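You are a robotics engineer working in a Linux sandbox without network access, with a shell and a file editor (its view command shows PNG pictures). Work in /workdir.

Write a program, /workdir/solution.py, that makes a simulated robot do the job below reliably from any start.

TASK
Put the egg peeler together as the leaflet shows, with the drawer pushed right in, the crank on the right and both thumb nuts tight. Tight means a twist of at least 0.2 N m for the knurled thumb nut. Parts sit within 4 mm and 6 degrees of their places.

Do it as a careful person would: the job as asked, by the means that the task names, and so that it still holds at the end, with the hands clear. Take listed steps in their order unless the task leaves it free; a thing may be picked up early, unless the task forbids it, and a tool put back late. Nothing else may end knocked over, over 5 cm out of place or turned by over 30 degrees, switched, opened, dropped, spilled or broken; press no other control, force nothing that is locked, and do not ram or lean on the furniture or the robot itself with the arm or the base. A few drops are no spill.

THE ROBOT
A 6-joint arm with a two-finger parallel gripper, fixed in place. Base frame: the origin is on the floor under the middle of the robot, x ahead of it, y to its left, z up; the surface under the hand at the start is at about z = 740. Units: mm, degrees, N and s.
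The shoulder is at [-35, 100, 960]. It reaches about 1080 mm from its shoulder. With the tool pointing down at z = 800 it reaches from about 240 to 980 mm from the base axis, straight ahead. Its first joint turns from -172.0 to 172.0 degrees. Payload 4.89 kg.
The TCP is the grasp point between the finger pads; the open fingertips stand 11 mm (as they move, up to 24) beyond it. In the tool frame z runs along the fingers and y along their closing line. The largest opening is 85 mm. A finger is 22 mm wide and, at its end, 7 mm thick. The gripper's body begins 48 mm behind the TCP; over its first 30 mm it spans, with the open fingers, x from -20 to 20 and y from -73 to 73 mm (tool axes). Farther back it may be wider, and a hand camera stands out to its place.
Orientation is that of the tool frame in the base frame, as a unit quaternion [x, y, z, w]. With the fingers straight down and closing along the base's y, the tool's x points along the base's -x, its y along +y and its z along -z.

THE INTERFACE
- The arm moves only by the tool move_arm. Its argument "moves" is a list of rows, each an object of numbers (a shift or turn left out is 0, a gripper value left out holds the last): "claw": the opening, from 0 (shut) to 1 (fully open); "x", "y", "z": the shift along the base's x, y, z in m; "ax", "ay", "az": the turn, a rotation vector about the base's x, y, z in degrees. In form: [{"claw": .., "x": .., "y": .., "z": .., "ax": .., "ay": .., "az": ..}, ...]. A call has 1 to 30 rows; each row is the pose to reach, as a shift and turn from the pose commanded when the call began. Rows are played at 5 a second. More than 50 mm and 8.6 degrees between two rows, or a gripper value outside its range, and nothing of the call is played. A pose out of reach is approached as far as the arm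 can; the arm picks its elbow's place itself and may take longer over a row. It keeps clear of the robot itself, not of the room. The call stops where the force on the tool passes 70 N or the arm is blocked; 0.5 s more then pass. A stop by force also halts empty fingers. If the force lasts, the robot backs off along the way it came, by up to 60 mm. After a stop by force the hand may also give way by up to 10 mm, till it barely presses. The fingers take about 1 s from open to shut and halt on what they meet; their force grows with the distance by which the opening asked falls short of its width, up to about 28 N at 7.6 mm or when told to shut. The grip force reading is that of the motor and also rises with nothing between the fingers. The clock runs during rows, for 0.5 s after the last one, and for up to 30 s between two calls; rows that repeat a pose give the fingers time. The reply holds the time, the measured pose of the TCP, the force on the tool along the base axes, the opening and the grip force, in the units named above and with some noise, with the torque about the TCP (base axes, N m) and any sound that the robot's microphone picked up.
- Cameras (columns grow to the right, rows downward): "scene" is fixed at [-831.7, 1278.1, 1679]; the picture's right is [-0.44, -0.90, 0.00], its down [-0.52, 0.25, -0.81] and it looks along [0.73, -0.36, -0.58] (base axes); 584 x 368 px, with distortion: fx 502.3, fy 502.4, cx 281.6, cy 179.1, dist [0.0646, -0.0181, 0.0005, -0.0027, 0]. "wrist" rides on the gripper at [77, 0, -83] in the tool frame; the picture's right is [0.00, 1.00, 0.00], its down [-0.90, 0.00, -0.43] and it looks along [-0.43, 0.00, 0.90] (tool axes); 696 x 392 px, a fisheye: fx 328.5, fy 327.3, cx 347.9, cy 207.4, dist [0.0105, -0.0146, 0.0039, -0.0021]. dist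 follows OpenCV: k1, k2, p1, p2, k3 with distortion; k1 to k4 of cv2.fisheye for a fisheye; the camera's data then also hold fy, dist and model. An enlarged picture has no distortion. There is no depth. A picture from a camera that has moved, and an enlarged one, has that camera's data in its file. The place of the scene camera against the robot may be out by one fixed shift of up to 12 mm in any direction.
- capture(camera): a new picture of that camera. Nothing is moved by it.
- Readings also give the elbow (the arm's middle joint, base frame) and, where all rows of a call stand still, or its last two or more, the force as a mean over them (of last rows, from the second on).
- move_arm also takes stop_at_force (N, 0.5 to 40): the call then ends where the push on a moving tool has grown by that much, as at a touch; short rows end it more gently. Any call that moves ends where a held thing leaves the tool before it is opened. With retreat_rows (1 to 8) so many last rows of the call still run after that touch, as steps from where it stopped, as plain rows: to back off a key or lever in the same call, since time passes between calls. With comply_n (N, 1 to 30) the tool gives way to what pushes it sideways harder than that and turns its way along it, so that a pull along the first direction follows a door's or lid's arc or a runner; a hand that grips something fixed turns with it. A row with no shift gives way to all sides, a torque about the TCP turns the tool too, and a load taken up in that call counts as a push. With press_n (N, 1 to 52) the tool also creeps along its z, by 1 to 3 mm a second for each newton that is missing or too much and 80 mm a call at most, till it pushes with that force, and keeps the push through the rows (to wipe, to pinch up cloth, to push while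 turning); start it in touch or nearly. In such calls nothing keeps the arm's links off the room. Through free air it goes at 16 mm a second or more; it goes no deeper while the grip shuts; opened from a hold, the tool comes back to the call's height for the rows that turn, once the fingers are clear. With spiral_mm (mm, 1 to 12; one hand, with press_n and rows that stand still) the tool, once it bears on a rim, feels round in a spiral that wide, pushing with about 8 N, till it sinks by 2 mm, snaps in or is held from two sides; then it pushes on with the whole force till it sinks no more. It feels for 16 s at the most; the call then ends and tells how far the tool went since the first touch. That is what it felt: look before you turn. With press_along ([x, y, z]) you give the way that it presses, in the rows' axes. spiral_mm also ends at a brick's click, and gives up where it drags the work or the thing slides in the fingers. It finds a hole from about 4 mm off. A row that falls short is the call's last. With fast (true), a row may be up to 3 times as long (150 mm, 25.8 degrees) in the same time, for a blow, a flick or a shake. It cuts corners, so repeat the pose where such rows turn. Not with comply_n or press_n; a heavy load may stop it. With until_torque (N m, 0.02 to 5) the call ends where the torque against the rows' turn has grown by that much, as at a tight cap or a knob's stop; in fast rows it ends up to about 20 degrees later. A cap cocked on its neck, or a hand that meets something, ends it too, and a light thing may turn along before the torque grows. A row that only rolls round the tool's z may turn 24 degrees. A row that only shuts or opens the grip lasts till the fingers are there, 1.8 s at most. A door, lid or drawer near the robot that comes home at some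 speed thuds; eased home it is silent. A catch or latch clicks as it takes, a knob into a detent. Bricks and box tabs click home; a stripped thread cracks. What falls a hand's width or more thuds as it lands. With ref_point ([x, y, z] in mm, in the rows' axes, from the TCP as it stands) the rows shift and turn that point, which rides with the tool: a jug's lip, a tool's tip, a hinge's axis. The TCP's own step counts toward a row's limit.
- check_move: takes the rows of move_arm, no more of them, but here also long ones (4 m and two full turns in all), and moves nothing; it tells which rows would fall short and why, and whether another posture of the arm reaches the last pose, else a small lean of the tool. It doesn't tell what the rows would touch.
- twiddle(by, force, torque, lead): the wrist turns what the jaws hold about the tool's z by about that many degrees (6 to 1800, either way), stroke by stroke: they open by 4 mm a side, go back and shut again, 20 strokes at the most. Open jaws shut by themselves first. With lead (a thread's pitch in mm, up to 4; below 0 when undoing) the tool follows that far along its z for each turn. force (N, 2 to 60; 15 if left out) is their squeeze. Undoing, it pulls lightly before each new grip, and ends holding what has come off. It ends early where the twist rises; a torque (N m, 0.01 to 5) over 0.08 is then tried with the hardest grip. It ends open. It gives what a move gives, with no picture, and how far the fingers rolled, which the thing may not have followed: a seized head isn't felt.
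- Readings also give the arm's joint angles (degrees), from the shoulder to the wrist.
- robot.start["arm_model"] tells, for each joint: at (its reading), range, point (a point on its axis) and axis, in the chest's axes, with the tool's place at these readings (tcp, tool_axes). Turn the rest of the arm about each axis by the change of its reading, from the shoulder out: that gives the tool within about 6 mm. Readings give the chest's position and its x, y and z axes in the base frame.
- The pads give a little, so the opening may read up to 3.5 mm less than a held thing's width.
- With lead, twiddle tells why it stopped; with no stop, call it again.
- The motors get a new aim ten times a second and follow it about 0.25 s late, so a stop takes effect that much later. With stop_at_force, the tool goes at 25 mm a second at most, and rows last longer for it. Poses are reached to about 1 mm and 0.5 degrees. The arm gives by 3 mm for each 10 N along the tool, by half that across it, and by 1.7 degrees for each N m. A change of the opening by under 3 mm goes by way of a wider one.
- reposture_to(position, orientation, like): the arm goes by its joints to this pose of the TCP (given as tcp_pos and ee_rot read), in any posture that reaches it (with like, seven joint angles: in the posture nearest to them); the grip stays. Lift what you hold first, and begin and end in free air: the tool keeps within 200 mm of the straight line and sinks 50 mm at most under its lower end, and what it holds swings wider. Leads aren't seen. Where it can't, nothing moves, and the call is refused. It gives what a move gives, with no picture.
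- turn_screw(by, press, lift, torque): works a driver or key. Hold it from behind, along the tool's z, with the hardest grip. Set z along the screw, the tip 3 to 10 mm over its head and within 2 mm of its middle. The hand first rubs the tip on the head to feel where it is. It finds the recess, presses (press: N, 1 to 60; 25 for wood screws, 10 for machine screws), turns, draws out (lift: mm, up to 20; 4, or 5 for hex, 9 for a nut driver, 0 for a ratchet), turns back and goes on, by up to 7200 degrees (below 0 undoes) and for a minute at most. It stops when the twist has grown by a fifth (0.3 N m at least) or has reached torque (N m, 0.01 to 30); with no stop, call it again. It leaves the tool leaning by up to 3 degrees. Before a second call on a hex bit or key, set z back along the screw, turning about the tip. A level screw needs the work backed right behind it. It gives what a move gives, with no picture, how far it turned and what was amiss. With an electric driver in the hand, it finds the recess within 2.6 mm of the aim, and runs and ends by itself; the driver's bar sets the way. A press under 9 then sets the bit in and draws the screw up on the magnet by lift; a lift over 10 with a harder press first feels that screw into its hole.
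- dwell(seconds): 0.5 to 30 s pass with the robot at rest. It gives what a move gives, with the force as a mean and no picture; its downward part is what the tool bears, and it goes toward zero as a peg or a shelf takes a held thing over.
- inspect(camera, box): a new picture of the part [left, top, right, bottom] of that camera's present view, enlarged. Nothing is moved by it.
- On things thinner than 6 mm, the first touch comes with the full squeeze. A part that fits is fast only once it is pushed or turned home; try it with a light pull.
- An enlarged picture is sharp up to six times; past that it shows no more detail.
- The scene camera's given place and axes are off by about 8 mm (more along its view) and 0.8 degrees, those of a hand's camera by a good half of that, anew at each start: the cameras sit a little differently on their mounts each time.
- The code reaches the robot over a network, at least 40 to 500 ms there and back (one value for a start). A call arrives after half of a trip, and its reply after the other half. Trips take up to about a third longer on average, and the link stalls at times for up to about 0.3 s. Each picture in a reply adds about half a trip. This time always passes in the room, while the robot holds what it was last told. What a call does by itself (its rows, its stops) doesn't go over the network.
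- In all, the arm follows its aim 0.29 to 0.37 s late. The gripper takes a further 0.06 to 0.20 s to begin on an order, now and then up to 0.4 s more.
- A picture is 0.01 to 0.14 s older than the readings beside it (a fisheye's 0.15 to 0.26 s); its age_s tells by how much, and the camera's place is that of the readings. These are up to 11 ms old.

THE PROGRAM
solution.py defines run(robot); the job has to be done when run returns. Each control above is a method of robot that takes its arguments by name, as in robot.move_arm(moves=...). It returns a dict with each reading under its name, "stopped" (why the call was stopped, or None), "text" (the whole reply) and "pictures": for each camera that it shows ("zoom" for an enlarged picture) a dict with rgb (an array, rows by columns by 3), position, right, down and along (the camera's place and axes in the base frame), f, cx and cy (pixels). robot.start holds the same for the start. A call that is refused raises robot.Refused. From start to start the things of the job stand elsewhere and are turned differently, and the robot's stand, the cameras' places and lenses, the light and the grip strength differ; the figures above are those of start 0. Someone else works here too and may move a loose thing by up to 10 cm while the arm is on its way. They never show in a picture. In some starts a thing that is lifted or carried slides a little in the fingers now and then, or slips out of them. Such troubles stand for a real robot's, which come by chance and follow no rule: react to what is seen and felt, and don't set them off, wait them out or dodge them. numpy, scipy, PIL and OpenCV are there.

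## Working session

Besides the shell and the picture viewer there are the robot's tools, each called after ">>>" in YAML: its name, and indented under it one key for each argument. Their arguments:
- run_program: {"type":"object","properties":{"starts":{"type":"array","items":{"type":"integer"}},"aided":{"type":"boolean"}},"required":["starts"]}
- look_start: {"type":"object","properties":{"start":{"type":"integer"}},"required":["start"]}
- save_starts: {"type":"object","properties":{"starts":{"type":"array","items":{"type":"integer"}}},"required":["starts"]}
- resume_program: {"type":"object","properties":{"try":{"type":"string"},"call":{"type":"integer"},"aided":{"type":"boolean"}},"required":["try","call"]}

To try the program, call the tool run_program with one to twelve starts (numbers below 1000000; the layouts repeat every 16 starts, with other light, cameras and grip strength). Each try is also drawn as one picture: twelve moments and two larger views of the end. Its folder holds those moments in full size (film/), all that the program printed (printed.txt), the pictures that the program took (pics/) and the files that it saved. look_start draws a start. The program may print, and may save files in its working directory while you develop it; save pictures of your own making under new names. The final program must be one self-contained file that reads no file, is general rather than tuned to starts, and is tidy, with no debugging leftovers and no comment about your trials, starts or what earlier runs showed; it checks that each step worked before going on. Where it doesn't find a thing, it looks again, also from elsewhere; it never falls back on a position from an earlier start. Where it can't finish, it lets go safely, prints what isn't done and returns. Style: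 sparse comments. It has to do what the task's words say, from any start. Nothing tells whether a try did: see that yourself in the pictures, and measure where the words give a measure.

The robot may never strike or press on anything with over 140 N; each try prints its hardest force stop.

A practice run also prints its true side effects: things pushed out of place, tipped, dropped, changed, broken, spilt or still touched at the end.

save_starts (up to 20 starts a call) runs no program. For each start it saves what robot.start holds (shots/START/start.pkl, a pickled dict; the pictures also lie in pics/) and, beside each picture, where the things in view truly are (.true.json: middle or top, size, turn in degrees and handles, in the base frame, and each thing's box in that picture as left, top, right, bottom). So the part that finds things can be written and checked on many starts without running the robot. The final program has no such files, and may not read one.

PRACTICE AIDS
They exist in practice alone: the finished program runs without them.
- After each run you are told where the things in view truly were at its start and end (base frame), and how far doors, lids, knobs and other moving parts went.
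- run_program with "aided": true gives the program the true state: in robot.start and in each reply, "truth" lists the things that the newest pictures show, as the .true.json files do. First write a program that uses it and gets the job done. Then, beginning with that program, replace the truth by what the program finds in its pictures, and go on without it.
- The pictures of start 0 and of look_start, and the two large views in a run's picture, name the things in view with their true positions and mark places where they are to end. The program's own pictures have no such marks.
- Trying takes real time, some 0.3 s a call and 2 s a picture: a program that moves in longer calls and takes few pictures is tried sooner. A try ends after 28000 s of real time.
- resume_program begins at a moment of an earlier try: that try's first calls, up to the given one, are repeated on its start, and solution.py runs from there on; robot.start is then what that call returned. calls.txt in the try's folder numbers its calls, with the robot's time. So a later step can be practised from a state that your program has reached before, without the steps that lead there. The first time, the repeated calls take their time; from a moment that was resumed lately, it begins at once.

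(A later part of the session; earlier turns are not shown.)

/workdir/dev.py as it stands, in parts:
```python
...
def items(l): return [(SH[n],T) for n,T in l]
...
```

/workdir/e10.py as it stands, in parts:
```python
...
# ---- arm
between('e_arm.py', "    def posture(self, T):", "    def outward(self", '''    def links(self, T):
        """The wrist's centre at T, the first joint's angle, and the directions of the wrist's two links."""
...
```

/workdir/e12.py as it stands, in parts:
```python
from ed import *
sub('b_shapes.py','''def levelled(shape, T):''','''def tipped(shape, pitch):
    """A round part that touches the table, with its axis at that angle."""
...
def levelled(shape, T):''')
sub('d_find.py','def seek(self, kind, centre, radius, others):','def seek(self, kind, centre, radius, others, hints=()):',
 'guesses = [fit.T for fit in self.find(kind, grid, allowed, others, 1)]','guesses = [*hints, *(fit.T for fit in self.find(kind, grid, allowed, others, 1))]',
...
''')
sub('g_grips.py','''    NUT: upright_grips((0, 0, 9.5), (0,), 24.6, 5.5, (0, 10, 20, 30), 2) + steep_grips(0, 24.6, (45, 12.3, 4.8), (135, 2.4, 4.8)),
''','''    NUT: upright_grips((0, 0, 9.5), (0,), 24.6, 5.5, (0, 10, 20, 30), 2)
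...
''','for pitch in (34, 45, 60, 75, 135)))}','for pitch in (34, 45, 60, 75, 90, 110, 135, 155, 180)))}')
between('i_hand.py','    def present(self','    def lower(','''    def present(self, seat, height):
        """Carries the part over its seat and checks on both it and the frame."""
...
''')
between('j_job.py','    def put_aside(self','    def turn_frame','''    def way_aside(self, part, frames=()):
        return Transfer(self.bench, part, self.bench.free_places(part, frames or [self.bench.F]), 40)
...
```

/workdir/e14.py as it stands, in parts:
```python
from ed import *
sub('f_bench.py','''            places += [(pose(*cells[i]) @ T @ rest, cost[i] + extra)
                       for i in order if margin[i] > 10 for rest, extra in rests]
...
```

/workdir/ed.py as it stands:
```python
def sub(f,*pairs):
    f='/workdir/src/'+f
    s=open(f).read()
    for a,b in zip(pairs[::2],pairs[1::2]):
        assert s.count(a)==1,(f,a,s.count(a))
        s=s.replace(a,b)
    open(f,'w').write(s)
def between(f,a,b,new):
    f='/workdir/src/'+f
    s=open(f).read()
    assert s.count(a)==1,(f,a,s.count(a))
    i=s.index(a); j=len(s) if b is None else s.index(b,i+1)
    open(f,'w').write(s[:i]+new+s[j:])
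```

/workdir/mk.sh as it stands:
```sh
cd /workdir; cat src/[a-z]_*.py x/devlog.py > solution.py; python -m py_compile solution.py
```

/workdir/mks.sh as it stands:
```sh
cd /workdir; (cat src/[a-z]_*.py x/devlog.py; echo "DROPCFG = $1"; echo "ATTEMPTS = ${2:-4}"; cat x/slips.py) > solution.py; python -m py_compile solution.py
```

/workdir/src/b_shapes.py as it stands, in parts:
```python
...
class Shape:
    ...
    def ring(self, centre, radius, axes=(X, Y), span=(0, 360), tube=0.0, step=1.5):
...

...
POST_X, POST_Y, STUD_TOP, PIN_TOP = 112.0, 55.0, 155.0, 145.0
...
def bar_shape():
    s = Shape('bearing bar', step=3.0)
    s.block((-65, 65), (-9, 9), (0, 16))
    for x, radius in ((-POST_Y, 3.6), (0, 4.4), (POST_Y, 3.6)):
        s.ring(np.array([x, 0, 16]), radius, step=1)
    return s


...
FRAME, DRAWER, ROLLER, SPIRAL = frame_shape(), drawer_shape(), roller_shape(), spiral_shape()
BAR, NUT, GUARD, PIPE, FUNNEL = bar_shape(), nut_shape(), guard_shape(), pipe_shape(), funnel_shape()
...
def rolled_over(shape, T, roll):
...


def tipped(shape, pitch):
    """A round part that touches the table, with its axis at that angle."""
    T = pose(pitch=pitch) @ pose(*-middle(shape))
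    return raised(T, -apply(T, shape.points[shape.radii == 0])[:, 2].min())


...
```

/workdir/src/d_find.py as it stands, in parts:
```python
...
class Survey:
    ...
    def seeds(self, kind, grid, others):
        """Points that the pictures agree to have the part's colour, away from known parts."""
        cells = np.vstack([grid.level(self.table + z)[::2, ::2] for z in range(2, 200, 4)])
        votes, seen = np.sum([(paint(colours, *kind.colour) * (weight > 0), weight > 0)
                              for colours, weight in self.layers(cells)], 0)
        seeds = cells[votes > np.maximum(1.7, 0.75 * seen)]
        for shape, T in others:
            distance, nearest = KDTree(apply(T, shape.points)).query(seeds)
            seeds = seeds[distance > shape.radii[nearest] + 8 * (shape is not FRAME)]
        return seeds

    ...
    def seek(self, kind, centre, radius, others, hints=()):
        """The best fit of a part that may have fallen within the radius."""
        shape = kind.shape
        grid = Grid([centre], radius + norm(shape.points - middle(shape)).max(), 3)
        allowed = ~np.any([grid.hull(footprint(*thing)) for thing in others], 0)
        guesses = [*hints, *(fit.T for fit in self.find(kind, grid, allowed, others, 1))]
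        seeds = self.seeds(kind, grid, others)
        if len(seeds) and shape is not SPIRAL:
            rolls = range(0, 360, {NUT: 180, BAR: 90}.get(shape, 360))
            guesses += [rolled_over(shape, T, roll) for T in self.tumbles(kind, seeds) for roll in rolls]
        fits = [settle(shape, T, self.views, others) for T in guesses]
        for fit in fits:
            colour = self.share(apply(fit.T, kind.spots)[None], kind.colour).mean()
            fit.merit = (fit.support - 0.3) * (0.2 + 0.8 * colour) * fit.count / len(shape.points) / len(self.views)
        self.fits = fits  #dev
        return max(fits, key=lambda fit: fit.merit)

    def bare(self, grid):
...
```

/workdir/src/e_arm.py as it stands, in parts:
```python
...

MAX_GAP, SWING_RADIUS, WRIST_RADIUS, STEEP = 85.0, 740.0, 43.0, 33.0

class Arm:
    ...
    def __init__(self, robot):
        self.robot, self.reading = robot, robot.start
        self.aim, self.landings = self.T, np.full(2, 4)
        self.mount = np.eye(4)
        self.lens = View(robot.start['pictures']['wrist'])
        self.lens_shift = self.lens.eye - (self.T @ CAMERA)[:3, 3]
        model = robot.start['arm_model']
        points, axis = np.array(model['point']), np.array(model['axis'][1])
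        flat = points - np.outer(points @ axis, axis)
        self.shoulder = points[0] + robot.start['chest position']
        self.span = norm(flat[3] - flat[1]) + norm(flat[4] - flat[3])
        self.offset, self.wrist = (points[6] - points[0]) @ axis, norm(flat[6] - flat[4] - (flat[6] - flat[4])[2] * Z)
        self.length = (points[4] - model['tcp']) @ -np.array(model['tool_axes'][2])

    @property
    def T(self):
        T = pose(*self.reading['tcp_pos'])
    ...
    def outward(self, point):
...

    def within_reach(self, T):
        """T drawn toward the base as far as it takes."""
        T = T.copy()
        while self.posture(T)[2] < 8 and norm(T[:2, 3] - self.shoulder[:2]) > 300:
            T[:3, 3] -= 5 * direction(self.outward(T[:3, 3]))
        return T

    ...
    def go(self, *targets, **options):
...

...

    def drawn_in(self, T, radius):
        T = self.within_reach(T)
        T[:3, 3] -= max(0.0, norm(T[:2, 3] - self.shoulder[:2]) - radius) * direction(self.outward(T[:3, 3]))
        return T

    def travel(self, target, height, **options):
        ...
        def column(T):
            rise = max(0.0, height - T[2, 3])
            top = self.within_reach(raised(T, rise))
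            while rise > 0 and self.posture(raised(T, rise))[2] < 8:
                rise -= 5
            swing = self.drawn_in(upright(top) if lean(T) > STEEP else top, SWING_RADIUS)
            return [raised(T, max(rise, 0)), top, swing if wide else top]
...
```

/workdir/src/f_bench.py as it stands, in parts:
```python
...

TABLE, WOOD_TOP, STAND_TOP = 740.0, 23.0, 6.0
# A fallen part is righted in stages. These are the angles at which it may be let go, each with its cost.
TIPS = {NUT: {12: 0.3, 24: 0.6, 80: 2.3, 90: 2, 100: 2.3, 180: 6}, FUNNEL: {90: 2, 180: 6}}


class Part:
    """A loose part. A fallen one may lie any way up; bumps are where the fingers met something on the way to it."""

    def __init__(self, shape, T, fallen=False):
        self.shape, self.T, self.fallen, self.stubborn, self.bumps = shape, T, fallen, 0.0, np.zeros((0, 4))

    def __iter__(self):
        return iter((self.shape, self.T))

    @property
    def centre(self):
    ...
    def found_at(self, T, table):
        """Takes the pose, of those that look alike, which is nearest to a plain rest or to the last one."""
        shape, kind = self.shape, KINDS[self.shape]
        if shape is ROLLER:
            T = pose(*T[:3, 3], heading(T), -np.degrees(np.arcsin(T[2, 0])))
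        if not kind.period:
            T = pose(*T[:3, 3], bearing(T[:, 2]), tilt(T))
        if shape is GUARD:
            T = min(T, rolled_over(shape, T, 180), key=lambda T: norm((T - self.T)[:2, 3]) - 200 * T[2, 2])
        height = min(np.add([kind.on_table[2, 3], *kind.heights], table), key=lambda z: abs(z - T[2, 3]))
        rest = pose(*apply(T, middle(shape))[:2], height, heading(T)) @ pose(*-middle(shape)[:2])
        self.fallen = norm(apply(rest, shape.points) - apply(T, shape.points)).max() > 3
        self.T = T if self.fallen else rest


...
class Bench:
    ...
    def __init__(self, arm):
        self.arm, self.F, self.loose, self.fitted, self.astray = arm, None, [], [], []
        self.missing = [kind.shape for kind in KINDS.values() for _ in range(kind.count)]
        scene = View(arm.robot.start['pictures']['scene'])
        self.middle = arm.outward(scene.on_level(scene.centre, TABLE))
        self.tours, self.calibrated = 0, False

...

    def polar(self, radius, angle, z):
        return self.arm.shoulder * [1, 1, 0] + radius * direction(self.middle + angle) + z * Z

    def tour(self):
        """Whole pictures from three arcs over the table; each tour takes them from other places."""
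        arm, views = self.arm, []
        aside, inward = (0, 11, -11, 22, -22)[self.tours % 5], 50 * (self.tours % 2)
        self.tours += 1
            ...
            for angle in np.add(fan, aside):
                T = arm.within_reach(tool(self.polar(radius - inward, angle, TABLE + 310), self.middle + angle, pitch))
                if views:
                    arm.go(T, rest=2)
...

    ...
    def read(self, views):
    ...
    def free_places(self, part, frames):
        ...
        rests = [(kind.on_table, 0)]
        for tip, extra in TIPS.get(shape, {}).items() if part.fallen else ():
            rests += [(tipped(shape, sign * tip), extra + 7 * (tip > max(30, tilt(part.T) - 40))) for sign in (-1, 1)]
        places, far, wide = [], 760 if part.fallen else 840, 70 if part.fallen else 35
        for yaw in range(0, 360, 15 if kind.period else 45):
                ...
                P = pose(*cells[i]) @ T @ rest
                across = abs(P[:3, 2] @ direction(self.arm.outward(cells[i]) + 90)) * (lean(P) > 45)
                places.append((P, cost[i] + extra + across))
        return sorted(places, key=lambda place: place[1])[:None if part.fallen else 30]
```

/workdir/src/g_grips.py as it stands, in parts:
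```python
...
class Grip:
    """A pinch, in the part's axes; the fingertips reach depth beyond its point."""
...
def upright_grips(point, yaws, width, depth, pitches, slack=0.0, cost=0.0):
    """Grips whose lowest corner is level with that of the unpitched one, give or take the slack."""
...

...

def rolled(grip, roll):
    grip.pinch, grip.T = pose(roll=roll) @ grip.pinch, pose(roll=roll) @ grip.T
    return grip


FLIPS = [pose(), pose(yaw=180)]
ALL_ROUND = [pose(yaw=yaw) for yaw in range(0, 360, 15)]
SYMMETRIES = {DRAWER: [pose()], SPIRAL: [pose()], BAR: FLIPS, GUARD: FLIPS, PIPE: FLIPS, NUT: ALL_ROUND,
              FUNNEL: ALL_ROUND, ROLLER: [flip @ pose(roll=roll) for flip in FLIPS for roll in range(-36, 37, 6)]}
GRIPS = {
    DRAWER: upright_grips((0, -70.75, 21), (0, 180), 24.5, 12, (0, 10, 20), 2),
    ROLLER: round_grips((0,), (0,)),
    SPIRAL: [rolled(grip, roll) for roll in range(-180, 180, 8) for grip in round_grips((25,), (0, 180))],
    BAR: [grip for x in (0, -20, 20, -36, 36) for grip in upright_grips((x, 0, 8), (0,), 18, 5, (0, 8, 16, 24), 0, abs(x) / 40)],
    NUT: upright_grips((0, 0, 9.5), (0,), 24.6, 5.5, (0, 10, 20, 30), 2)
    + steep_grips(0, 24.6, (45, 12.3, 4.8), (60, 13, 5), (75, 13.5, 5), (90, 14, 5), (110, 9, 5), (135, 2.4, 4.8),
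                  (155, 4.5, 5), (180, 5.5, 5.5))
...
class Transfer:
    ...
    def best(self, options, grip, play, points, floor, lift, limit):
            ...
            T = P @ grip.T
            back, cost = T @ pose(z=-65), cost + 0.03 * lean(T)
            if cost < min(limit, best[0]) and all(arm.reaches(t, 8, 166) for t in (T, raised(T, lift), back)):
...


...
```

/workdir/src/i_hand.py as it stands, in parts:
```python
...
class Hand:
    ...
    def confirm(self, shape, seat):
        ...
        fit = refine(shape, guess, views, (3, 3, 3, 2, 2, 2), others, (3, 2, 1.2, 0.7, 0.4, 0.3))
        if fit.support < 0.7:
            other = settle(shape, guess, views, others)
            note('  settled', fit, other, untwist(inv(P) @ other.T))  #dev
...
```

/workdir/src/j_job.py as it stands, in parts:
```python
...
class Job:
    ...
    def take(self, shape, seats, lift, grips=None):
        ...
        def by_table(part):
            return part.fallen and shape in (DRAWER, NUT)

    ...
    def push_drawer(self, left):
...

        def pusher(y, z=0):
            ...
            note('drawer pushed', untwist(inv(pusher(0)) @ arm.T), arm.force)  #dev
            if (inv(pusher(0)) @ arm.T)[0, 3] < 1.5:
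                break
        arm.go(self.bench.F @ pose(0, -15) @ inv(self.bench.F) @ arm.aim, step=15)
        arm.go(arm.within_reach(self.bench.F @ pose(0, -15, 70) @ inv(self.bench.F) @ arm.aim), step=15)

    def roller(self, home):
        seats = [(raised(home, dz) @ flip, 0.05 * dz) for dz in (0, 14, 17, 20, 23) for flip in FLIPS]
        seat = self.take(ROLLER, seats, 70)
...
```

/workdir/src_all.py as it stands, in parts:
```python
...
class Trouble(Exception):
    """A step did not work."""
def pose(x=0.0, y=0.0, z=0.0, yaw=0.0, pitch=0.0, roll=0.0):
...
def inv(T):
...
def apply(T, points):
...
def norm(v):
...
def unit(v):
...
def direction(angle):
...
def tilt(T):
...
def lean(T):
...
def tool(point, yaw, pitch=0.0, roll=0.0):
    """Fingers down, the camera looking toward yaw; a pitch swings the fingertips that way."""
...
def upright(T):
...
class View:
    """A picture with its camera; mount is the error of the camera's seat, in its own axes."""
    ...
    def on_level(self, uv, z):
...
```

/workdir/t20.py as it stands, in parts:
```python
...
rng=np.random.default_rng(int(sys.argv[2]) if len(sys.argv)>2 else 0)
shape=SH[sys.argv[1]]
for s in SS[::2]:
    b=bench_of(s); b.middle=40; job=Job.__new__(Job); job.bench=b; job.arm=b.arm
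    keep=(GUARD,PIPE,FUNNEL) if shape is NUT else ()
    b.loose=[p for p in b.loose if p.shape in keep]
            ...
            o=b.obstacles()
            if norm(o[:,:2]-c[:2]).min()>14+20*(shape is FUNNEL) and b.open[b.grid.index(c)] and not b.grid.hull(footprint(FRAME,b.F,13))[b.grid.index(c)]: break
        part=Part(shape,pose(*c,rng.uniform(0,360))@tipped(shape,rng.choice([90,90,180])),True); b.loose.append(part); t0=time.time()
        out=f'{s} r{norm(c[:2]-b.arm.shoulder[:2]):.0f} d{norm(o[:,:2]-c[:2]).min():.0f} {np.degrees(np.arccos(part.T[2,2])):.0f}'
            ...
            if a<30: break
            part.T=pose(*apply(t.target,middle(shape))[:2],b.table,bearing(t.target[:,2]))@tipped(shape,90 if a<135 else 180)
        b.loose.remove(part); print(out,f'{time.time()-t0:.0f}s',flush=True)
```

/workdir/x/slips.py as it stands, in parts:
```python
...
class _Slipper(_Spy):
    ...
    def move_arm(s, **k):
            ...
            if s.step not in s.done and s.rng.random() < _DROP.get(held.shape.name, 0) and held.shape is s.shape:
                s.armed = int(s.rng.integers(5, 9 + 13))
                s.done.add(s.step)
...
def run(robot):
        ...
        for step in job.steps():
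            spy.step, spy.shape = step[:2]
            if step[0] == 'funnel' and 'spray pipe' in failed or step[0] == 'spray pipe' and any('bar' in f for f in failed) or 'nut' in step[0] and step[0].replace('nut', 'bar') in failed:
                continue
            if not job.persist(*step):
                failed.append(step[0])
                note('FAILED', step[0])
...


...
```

View /workdir/v/a.png

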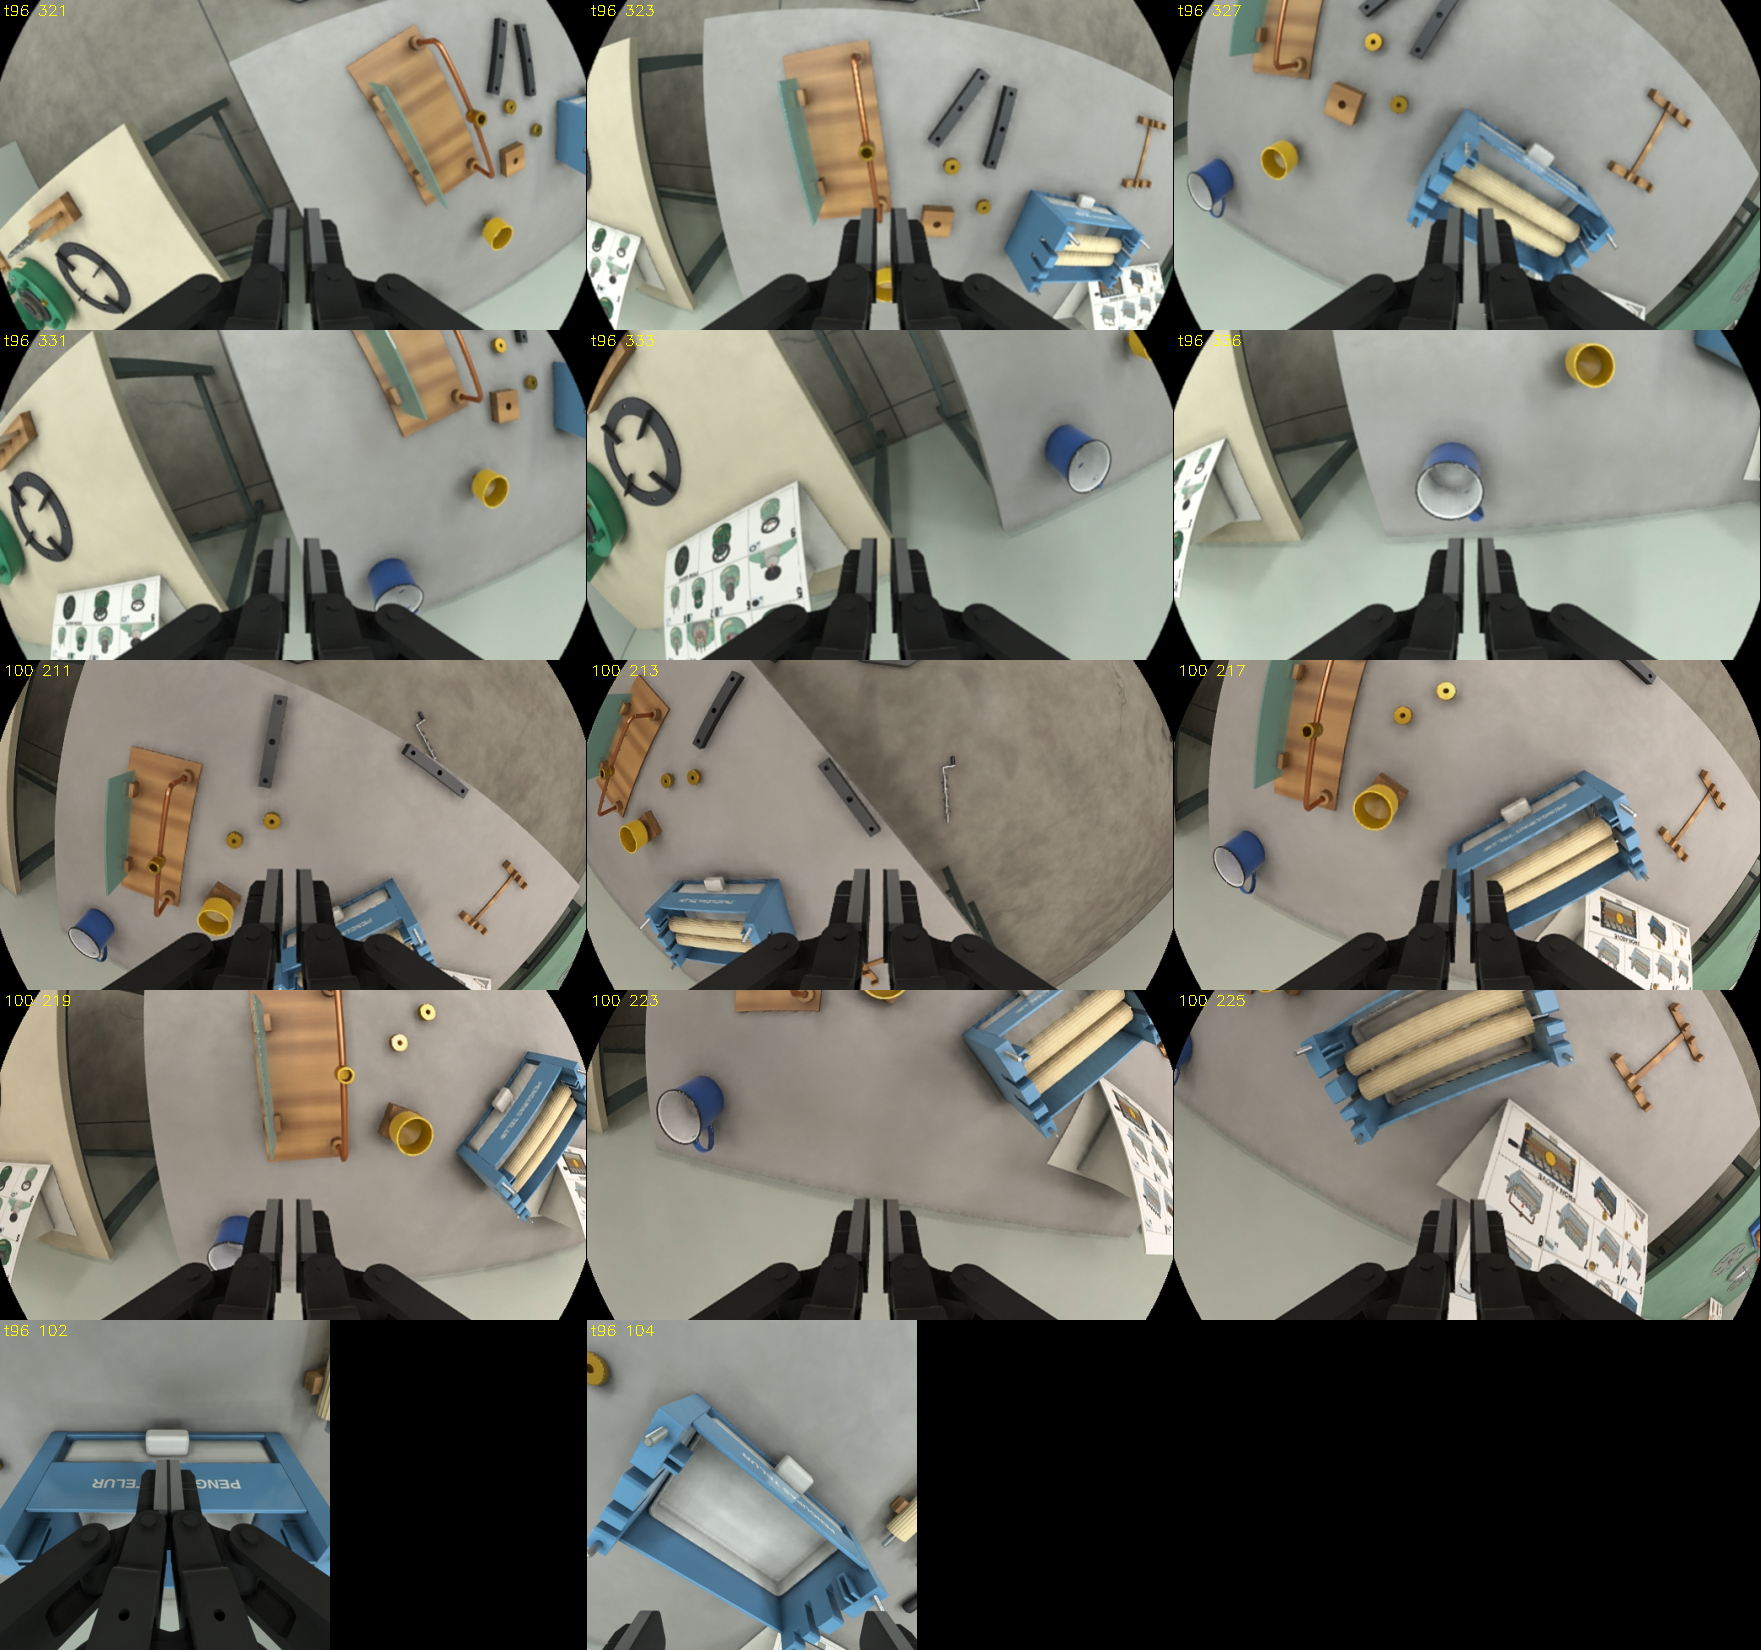

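```bash
cd /workdir && cat > e15.py <<'E'
from ed import *
import re
sub('b_shapes.py','''    for x, radius in ((-POST_Y, 3.6), (0, 4.4), (POST_Y, 3.6)):
        s.ring(np.array([x, 0, 16]), radius, step=1)
''','''    for x, z in itertools.product((-POST_Y, 0, POST_Y), (0, 16)):
        s.ring(np.array([x, 0, z]), 3.6 if x else 4.4, step=1)
''','"""A round part that touches the table, with its axis at that angle."""','"""A part that touches the table, tipped over by that angle."""')
sub('d_find.py',"rolls = range(0, 360, {NUT: 180, BAR: 90}.get(shape, 360))","rolls = {NUT: (0, 180), BAR: (0, 90)}.get(shape, (0,))",
'''fit.count / len(shape.points) / len(self.views)
''','''fit.count / len(shape.points) / len(self.views)
            if any(other is shape and norm(apply(T - fit.T, middle(shape))) < 14 for other, T in others):
                fit.merit = -1.0
''','''            distance, nearest = KDTree(apply(T, shape.points)).query(seeds)
            seeds = seeds[distance > shape.radii[nearest] + 8 * (shape is not FRAME)]
''','''            distance, nearest = KDTree(apply(T, shape.points)).query(seeds)
            seeds = seeds[distance > shape.radii[nearest] + (0 if shape is FRAME else 12 if shape is kind.shape else 8)]
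''')
sub('e_arm.py','''        self.length = (points[4] - model['tcp']) @ -np.array(model['tool_axes'][2])
''','''        self.length = (points[4] - model['tcp']) @ -np.array(model['tool_axes'][2])
        scene = View(robot.start['pictures']['scene'])
        self.middle = self.outward(scene.on_level(scene.centre, TABLE))
''','''    def within_reach(self, T):''','''    def polar(self, radius, angle, z):
        """A point about the base; angle 0 is toward the table's middle."""
        return self.shoulder * [1, 1, 0] + radius * direction(self.middle + angle) + z * Z

    def within_reach(self, T):''','''    def drawn_in(self, T, radius):
        T = self.within_reach(T)
        T[:3, 3] -= max(0.0, norm(T[:2, 3] - self.shoulder[:2]) - radius) * direction(self.outward(T[:3, 3]))
        return T
''','''    def drawn_in(self, T):
        """T drawn toward the table's middle, where the wrist has room to turn."""
        T, middle = T.copy(), self.polar(SWING_RADIUS - 90, 0, T[2, 3])
        while norm(T[:2, 3] - self.shoulder[:2]) > SWING_RADIUS:
            T[:3, 3] += 5 * unit(middle - T[:3, 3])
        return self.within_reach(T)
''','swing = self.drawn_in(upright(top) if lean(T) > STEEP else top, SWING_RADIUS)','swing = self.drawn_in(upright(top) if lean(T) > STEEP else top)',
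'MAX_GAP, SWING_RADIUS, WRIST_RADIUS, STEEP = 85.0, 740.0, 43.0, 33.0','TABLE, MAX_GAP, SWING_RADIUS, WRIST_RADIUS, STEEP = 740.0, 85.0, 740.0, 43.0, 33.0')
sub('f_bench.py','TABLE, WOOD_TOP, STAND_TOP = 740.0, 23.0, 6.0','WOOD_TOP, STAND_TOP = 23.0, 6.0',
'''        scene = View(arm.robot.start['pictures']['scene'])
        self.middle = arm.outward(scene.on_level(scene.centre, TABLE))
''','','''    def polar(self, radius, angle, z):
        return self.arm.shoulder * [1, 1, 0] + radius * direction(self.middle + angle) + z * Z

''','','tool(self.polar(radius - inward, angle, TABLE + 310), self.middle + angle, pitch)','tool(arm.polar(radius - inward, angle, TABLE + 310), arm.middle + angle, pitch)',
'FUNNEL: {90: 2, 180: 6}}','FUNNEL: {90: 2, 180: 6}, BAR: {90: 0}}')
s=open('src/f_bench.py').read().replace('self.polar(','self.arm.polar('); open('src/f_bench.py','w').write(s)
sub('g_grips.py','''def rolled(grip, roll):
    grip.pinch, grip.T = pose(roll=roll) @ grip.pinch, pose(roll=roll) @ grip.T
    return grip
''','''def rolled(grip, shape, roll):
    turn = rolled_over(shape, pose(), roll)
    grip.pinch, grip.T = turn @ grip.pinch, turn @ grip.T
    return grip


def slanting_grips():
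    """For a bar that lies on its side: it is stood on end, taken by its other faces and laid flat."""
    return [rolled(Grip((-x * sign, 0, 13), 0, width, 3, 45 * sign, cost=0.5 + abs(x - 20) / 40), BAR, roll)
            for width, roll in ((18, 0), (16, 90)) for sign in (-1, 1) for x in (20, 0, 45)]
''','[rolled(grip, roll) for roll in range(-180, 180, 8)','[rolled(grip, SPIRAL, roll) for roll in range(-180, 180, 8)',
'''    BAR: [grip for x in (0, -20, 20, -36, 36) for grip in upright_grips((x, 0, 8), (0,), 18, 5, (0, 8, 16, 24), 0, abs(x) / 40)],
''','''    BAR: [grip for x in (0, -20, 20, -36, 36)
          for grip in upright_grips((x, 0, 8), (0,), 18, 5, (0, 8, 16, 24), 0, abs(x) / 40)] + slanting_grips(),
''','''SYMMETRIES = {DRAWER: [pose()], SPIRAL: [pose()], BAR: FLIPS, GUARD: FLIPS, PIPE: FLIPS, NUT: ALL_ROUND,
              FUNNEL: ALL_ROUND, ROLLER: [flip @ pose(roll=roll) for flip in FLIPS for roll in range(-36, 37, 6)]}
''','''SYMMETRIES = {DRAWER: [pose()], SPIRAL: [pose()], GUARD: FLIPS, PIPE: FLIPS, NUT: ALL_ROUND, FUNNEL: ALL_ROUND,
              BAR: [rolled_over(BAR, flip, roll) for flip in FLIPS for roll in (0, 180)],
              ROLLER: [flip @ pose(roll=roll) for flip in FLIPS for roll in range(-36, 37, 6)]}
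''')
sub('f_bench.py','''        if shape is GUARD:
            T = min(''','''        if shape in (GUARD, BAR):
            T = min(''')
sub('j_job.py','return part.fallen and shape in (DRAWER, NUT)','return part.fallen and (shape in (DRAWER, NUT) or shape is BAR and lean(part.T) > 45)',
'''        arm.go(arm.within_reach(self.bench.F @ pose(0, -15, 70) @ inv(self.bench.F) @ arm.aim), step=15)
''','''        arm.go(arm.within_reach(self.bench.F @ pose(0, -15, 70) @ inv(self.bench.F) @ arm.aim), step=15)
        if short > 3:
            raise Trouble('the shell drawer does not go right in')
''','''            if (inv(pusher(0)) @ arm.T)[0, 3] < 1.5:
                break
''','''            short = (inv(pusher(0)) @ arm.T)[0, 3]
            if short < 1.5:
                break
''')
sub('i_hand.py','        if fit.support < 0.7:\n','        if fit.support < 0.7 and shape not in (SPIRAL, DRAWER):\n')
E
python e15.py; sh mk.sh; python lint.py | grep -v "unused local"; grep -h "drawer pushed" runs/01[789]*/log.txt | cut -c12-60 | sort -k3 | awk '{printf "%s ", $4}'; sed -i 's/b.middle=40; //; s/b.polar/b.arm.polar/g; s/keep=(GUARD,PIPE,FUNNEL) if shape is NUT else ()/keep={NUT:(GUARD,PIPE,FUNNEL),BAR:(GUARD,PIPE,FUNNEL,NUT)}.get(shape,())/' t20.py
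python - <<'E'
s=open('/workdir/t20.py').read()
s=s.replace("@tipped(shape,rng.choice([90,90,180]))","@(pose(z=9,roll=90)@pose(z=-8) if shape is BAR else tipped(shape,rng.choice([90,90,180])))")
s=s.replace("14+20*(shape is FUNNEL)","14+20*(shape is FUNNEL)+50*(shape is BAR)")
s=s.replace("            part.T=pose(*apply","            if shape is BAR: part.T=t.target; continue\n            part.T=pose(*apply")
open('/workdir/t20.py','w').write(s)
E
(python t20.py 'bearing bar' > v/o1.txt & python t20.py 'water funnel' 1 > v/o2.txt; wait; cat v/o1.txt v/o2.txt)
```

```text
undefined self in top 1168
unused globals ['time']
unused attrs ['__getattr__', '__iter__', 'fits', 'sigma']
unknown attrs ['CELL', 'HALF', 'TURN', 'TURNS']
long lines [733, 778, 783, 787, 961, 1269, 1327, 1343, 1359, 1373, 1574, 1637, 1796, 1987, 2036, 2202, 2203]
0.07 0.25 0.57 1.4 1.5 0.12 -0.19 -0.61 -0.11 -0.42 -0.08 0.3 0.81 0.29 0.22 0.09 1.46 -0.23 0.12 -0.24 -0.68 0.23 0.33 -0.01 0.75 0.04 0.62 32 r781 d76 90 | c10.8 p45 w16 45>45 to 90 | c3.1 p-24 w18 66>24 to 0 8s
32 r936 d83 90 FAIL 6936 3s
32 r896 d75 90 FAIL 331 6s
34 r787 d79 90 FAIL 311 5s
34 r969 d133 90 | c11.6 p45 w16 45>45 to 90 | c3.5 p-24 w18 66>24 to 0 7s
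34 r825 d93 90 FAIL 311 4s
36 r703 d103 90 | c10.7 p-45 w16 45>45 to 90 | c3.1 p-24 w18 66>24 to 0 8s
36 r636 d111 90 | c10.6 p-45 w16 45>45 to 90 | c3.1 p-24 w18 66>24 to 0 10s
36 r654 d149 90 | c10.7 p45 w16 45>45 to 90 | c3.1 p-24 w18 66>24 to 0 8s
40 r574 d217 90 | c10.8 p45 w16 45>45 to 90 | c3.1 p-24 w18 66>24 to 0 8s
40 r684 d110 90 | c10.7 p45 w16 45>45 to 90 | c3.1 p-24 w18 66>24 to 0 8s
40 r477 d128 90 | c11.0 p-45 w16 45>45 to 90 | c3.1 p-24 w18 66>24 to 0 9s
43 r497 d235 90 | c11.2 p-45 w16 45>45 to 90 | c3.4 p-24 w18 66>24 to 0 10s
43 r505 d217 90 | c11.2 p-45 w16 45>45 to 90 | c3.4 p-24 w18 66>24 to 0 7s
43 r666 d103 90 | c10.9 p45 w16 45>45 to 90 | c3.4 p-24 w18 66>24 to 0 5s
46 r935 d170 90 | c11.6 p45 w16 45>45 to 90 | c3.8 p-45 w18 45>45 to 0 7s
46 r932 d75 90 FAIL 6938 2s
46 r899 d64 90 | c12.8 p-45 w16 45>45 to 90 | c3.7 p-24 w18 66>24 to 0 5s
32 r716 d68 180 | c6.8 p-155 w53 25>65 to 90 | c3.4 p45 w53 45>45 to 0 3s
32 r612 d133 180 | c7.0 p-155 w53 25>65 to 90 | c3.4 p45 w53 45>45 to 0 7s
32 r663 d108 180 | c6.9 p-155 w53 25>65 to 90 | c3.4 p45 w53 45>45 to 0 6s
34 r660 d35 180 | c7.0 p-155 w53 25>65 to 90 | c5.2 p60 w53 33>60 to 0 5s
34 r702 d177 90 | c3.9 p45 w53 45>45 to 0 2s
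34 r774 d55 180 | c7.2 p-155 w53 25>65 to 90 | c4.5 p-60 w53 33>60 to 0 4s
36 r927 d122 180 | c7.2 p-155 w53 25>65 to 90 | c3.9 p60 w53 30>60 to 0 5s
36 r893 d63 90 | c11.1 p90 w53 15>0 to 90 | c10.3 p90 w53 0>0 to 90 | c10.3 p90 w53 0>0 to 90 | c3.7 p60 w53 30>60 to 0 9s
36 r887 d36 180 | c7.2 p135 w53 45>45 to 90 | c10.3 p90 w53 0>0 to 90 | c10.3 p90 w53 0>0 to 90 | c3.7 p60 w53 30>60 to 0 9s
40 r550 d214 180 | c6.9 p-155 w53 25>65 to 90 | c3.5 p45 w53 45>45 to 0 5s
40 r898 d35 90 | c3.7 p45 w53 45>45 to 0 2s
40 r597 d64 90 | c3.8 p45 w53 45>45 to 0 3s
43 r869 d68 90 | c11.0 p90 w53 0>0 to 90 | c3.9 p60 w53 30>60 to 0 4s
43 r880 d56 90 | c3.9 p45 w53 45>45 to 0 4s
43 r578 d128 180 | c6.7 p-155 w53 25>65 to 90 | c3.5 p-45 w53 45>45 to 0 5s
46 r536 d119 180 | c7.2 p-155 w53 25>65 to 90 | c3.7 p-45 w53 45>45 to 0 4s
46 r809 d39 90 | c32.0 p-155 w53 66>65 to 90 | c3.7 p45 w53 45>45 to 0 6s
46 r586 d80 90 | c11.1 p90 w53 0>0 to 90 | c3.6 p45 w53 45>45 to 0 5s
```

```bash
cd /workdir && cat > e16.py <<'E'
from ed import *
sub('b_shapes.py','''def tipped(shape, pitch):
    """A part that touches the table, tipped over by that angle."""
    T = pose(pitch=pitch) @ pose(*-middle(shape))''','''def tipped(shape, pitch, roll=0):
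    """A part that touches the table, tipped over by these angles."""
    T = pose(pitch=pitch, roll=roll) @ pose(*-middle(shape))''')
between('f_bench.py','# A fallen part is righted in stages.','\n\nclass Part','''# A fallen part is righted in stages. These are the pitches and rolls at which it may be let go, with their costs.
STAGES = {NUT: [(12, 0, 0.3), (24, 0, 0.6), (80, 0, 2.3), (90, 0, 2), (100, 0, 2.3), (180, 0, 8)],
          FUNNEL: [(90, 0, 2), (180, 0, 8)], BAR: [(90, 0, 2), (0, 90, 2)]}
''')
sub('f_bench.py','''        for tip, extra in TIPS.get(shape, {}).items() if part.fallen else ():
            rests += [(tipped(shape, sign * tip), extra + 7 * (tip > max(30, tilt(part.T) - 40))) for sign in (-1, 1)]
''','''        for (pitch, roll, extra), sign in itertools.product(STAGES.get(shape, ()) if part.fallen else (), (-1, 1)):
            rest = tipped(shape, sign * pitch, sign * roll)
            no_gain = tilt(rest) > 45 and norm(np.abs(rest[2, :3]) - np.abs(part.T[2, :3])) < 0.7
            rests.append((rest, extra + 7 * no_gain))
''')
sub('g_grips.py','''    return [rolled(Grip((-x * sign, 0, 13), 0, width, 3, 45 * sign, cost=0.5 + abs(x - 20) / 40), BAR, roll)
            for width, roll in ((18, 0), (16, 90)) for sign in (-1, 1) for x in (20, 0, 45)]
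''','''    return [rolled(Grip((-x * sign, 0, 13), 0, width, depth, pitch * sign, cost=0.5 + abs(x - 20) / 40), BAR, roll)
            for width, depth, pitch, roll in ((18, 3, 45, 0), (16, 3, 45, 90), (16, 9, 0, 90))
            for sign in (-1, 1) for x in (20, 0, 45)]
''','cost + 0.03 * lean(T)','cost + 0.03 * max(lean(T), 2 * lean(T) - 45)')
E
python e16.py; sh mk.sh; (python t20.py 'bearing bar' > v/o1.txt & python t20.py 'thumb nut' 1 > v/o2.txt; wait; cat v/o1.txt v/o2.txt)
```

```text
32 r781 d76 90 | c5.8 p45 w16 45>45 to 90 | c3.5 p45 w18 45>45 to 0 15s
32 r936 d83 90 FAIL 6938 4s
32 r896 d75 90 | c10.7 p0 w16 0>0 to 90 | c5.6 p-45 w16 45>45 to 90 | c3.5 p-45 w18 45>45 to 0 20s
34 r787 d79 90 | c11.2 p0 w16 0>0 to 90 | c6.7 p-45 w16 45>45 to 90 | c4.0 p-45 w18 45>45 to 0 17s
34 r969 d133 90 | c6.6 p45 w16 45>45 to 90 | c4.0 p-45 w18 45>45 to 0 7s
34 r825 d93 90 | c11.2 p0 w16 0>0 to 90 | c6.7 p-45 w16 45>45 to 90 | c4.0 p-45 w18 45>45 to 0 15s
36 r703 d103 90 | c5.7 p-45 w16 45>45 to 90 | c3.6 p-45 w18 45>45 to 0 13s
36 r636 d111 90 | c5.6 p-45 w16 45>45 to 90 | c3.5 p45 w18 45>45 to 0 15s
36 r654 d149 90 | c5.7 p45 w16 45>45 to 90 | c3.6 p-45 w18 45>45 to 0 14s
40 r574 d217 90 | c5.8 p45 w16 45>45 to 90 | c3.6 p-45 w18 45>45 to 0 12s
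40 r684 d110 90 | c5.7 p45 w16 45>45 to 90 | c3.6 p-45 w18 45>45 to 0 13s
40 r477 d128 90 | c6.0 p-45 w16 45>45 to 90 | c3.6 p-45 w18 45>45 to 0 11s
43 r497 d235 90 | c6.2 p-45 w16 45>45 to 90 | c3.8 p-45 w18 45>45 to 0 10s
43 r505 d217 90 | c6.2 p-45 w16 45>45 to 90 | c3.8 p-45 w18 45>45 to 0 10s
43 r666 d103 90 | c5.9 p45 w16 45>45 to 90 | c3.8 p-45 w18 45>45 to 0 9s
46 r935 d170 90 | c6.6 p45 w16 45>45 to 90 | c3.8 p-45 w18 45>45 to 0 7s
46 r932 d75 90 FAIL 6940 4s
46 r899 d64 90 | c7.8 p-45 w16 45>45 to 90 | c4.2 p-45 w18 45>45 to 0 11s
32 r716 d68 180 | c6.2 p135 w25 45>35 to 100 | c3.8 p60 w25 30>36 to 24 9s
32 r612 d133 180 | c6.5 p135 w25 45>35 to 100 | c3.8 p60 w25 30>36 to 24 11s
32 r663 d108 180 | c6.4 p135 w25 45>35 to 100 | c6.8 p-90 w25 15>66 to 24 12s
34 r660 d35 180 | c6.7 p135 w25 45>35 to 100 | c3.8 p60 w25 30>36 to 24 10s
34 r702 d177 90 | c3.8 p30 w25 60>6 to 24 2s
34 r774 d55 180 | c6.4 p135 w25 45>35 to 100 | c10.7 p90 w25 0>0 to 90 | c10.7 p90 w25 0>0 to 90 | c10.7 p90 w25 0>0 to 90 | c10.7 p90 w25 0>0 to 90 23s
36 r927 d122 180 | c6.8 p135 w25 45>35 to 100 | c9.0 p-75 w25 21>51 to 24 8s
36 r893 d63 90 | c9.1 p-75 w25 21>51 to 24 5s
36 r887 d36 180 | c6.4 p135 w25 45>35 to 100 | c9.0 p-75 w25 21>51 to 24 11s
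40 r805 d28 180 | c6.3 p135 w25 45>35 to 100 | c9.0 p-75 w25 21>51 to 24 11s
40 r898 d35 90 | c4.0 p30 w25 60>6 to 24 3s
40 r782 d19 90 | c3.9 p60 w25 30>36 to 24 6s
43 r528 d222 180 | c6.5 p135 w25 45>35 to 100 | c3.6 p30 w25 60>6 to 24 8s
43 r757 d21 90 | c4.1 p-60 w25 30>36 to 24 7s
43 r928 d101 90 | c4.3 p60 w25 30>36 to 24 5s
46 r578 d141 90 | c4.5 p60 w25 30>36 to 24 5s
46 r882 d132 90 | c4.2 p30 w25 60>6 to 24 3s
46 r809 d39 90 | c13.8 p-135 w25 45>35 to 100 | c6.2 p-90 w25 0>66 to 24 15s
```

```bash
cd /workdir && cat > e17.py <<'E'
from ed import *
sub('f_bench.py','''                across = abs(P[:3, 2] @ direction(self.arm.outward(cells[i]) + 90)) * (lean(P) > 45)
                places.append((P, cost[i] + extra + across))
''','''                awkward = 1 + P[:3, 2] @ direction(self.arm.outward(cells[i])) + 3 * ((P.T @ part.T)[2, 2] > 0.8)
                places.append((P, cost[i] + extra + awkward * (lean(P) > 45)))
''')
E
python e17.py; sh mk.sh; (python t20.py 'water funnel' 1 > v/o1.txt & python t20.py 'thumb nut' 1 > v/o2.txt; wait; cat v/o1.txt v/o2.txt | awk -F'|' 'NF>3 || /FAIL/ || /c[19][0-9]*\./')
sh mks.sh "{'shell drawer':.15,'rubber roller':.15,'feed spiral':.3,'bearing bar':.3,'thumb nut':.3,'splash guard':.7,'spray pipe':.7,'water funnel':.7}" 3
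```

```text
36 r893 d63 90 | c11.1 p-90 w53 15>0 to 90 | c3.5 p-45 w53 45>45 to 0 5s
43 r869 d68 90 | c10.9 p-90 w53 0>0 to 90 | c3.6 p45 w53 45>45 to 0 4s
46 r809 d39 90 | c30.0 p-155 w53 66>25 to 180 | c7.8 p-155 w53 25>65 to 90 | c3.8 p45 w53 45>45 to 0 10s
46 r586 d80 90 | c11.6 p90 w53 0>0 to 90 | c3.7 p-45 w53 45>45 to 0 6s
36 r893 d63 90 | c9.1 p-75 w25 21>51 to 24 7s
46 r809 d39 90 | c13.7 p-135 w25 45>35 to 100 | c6.2 p-90 w25 0>66 to 24 14s
```

```bash
cd /workdir && python - <<'E'
s=open('x/slips.py').read()
s=s.replace("            spy.step, spy.shape = step[:2]\n","            spy.step, spy.shape = step[:2]\n            pickle.dump(_log, open('log.pkl', 'wb'))\n            if step[1].name not in _DROP:\n                continue\n")
s=s.replace("int(s.rng.integers(5, 9 + 13))","int(s.rng.integers(7, 9 + 12))")
open('x/slips.py','w').write(s)
E
sh mks.sh "{'shell drawer':0,'bearing bar':.4,'splash guard':1,'spray pipe':1,'water funnel':1}" 3
```

```text
(no output)
```

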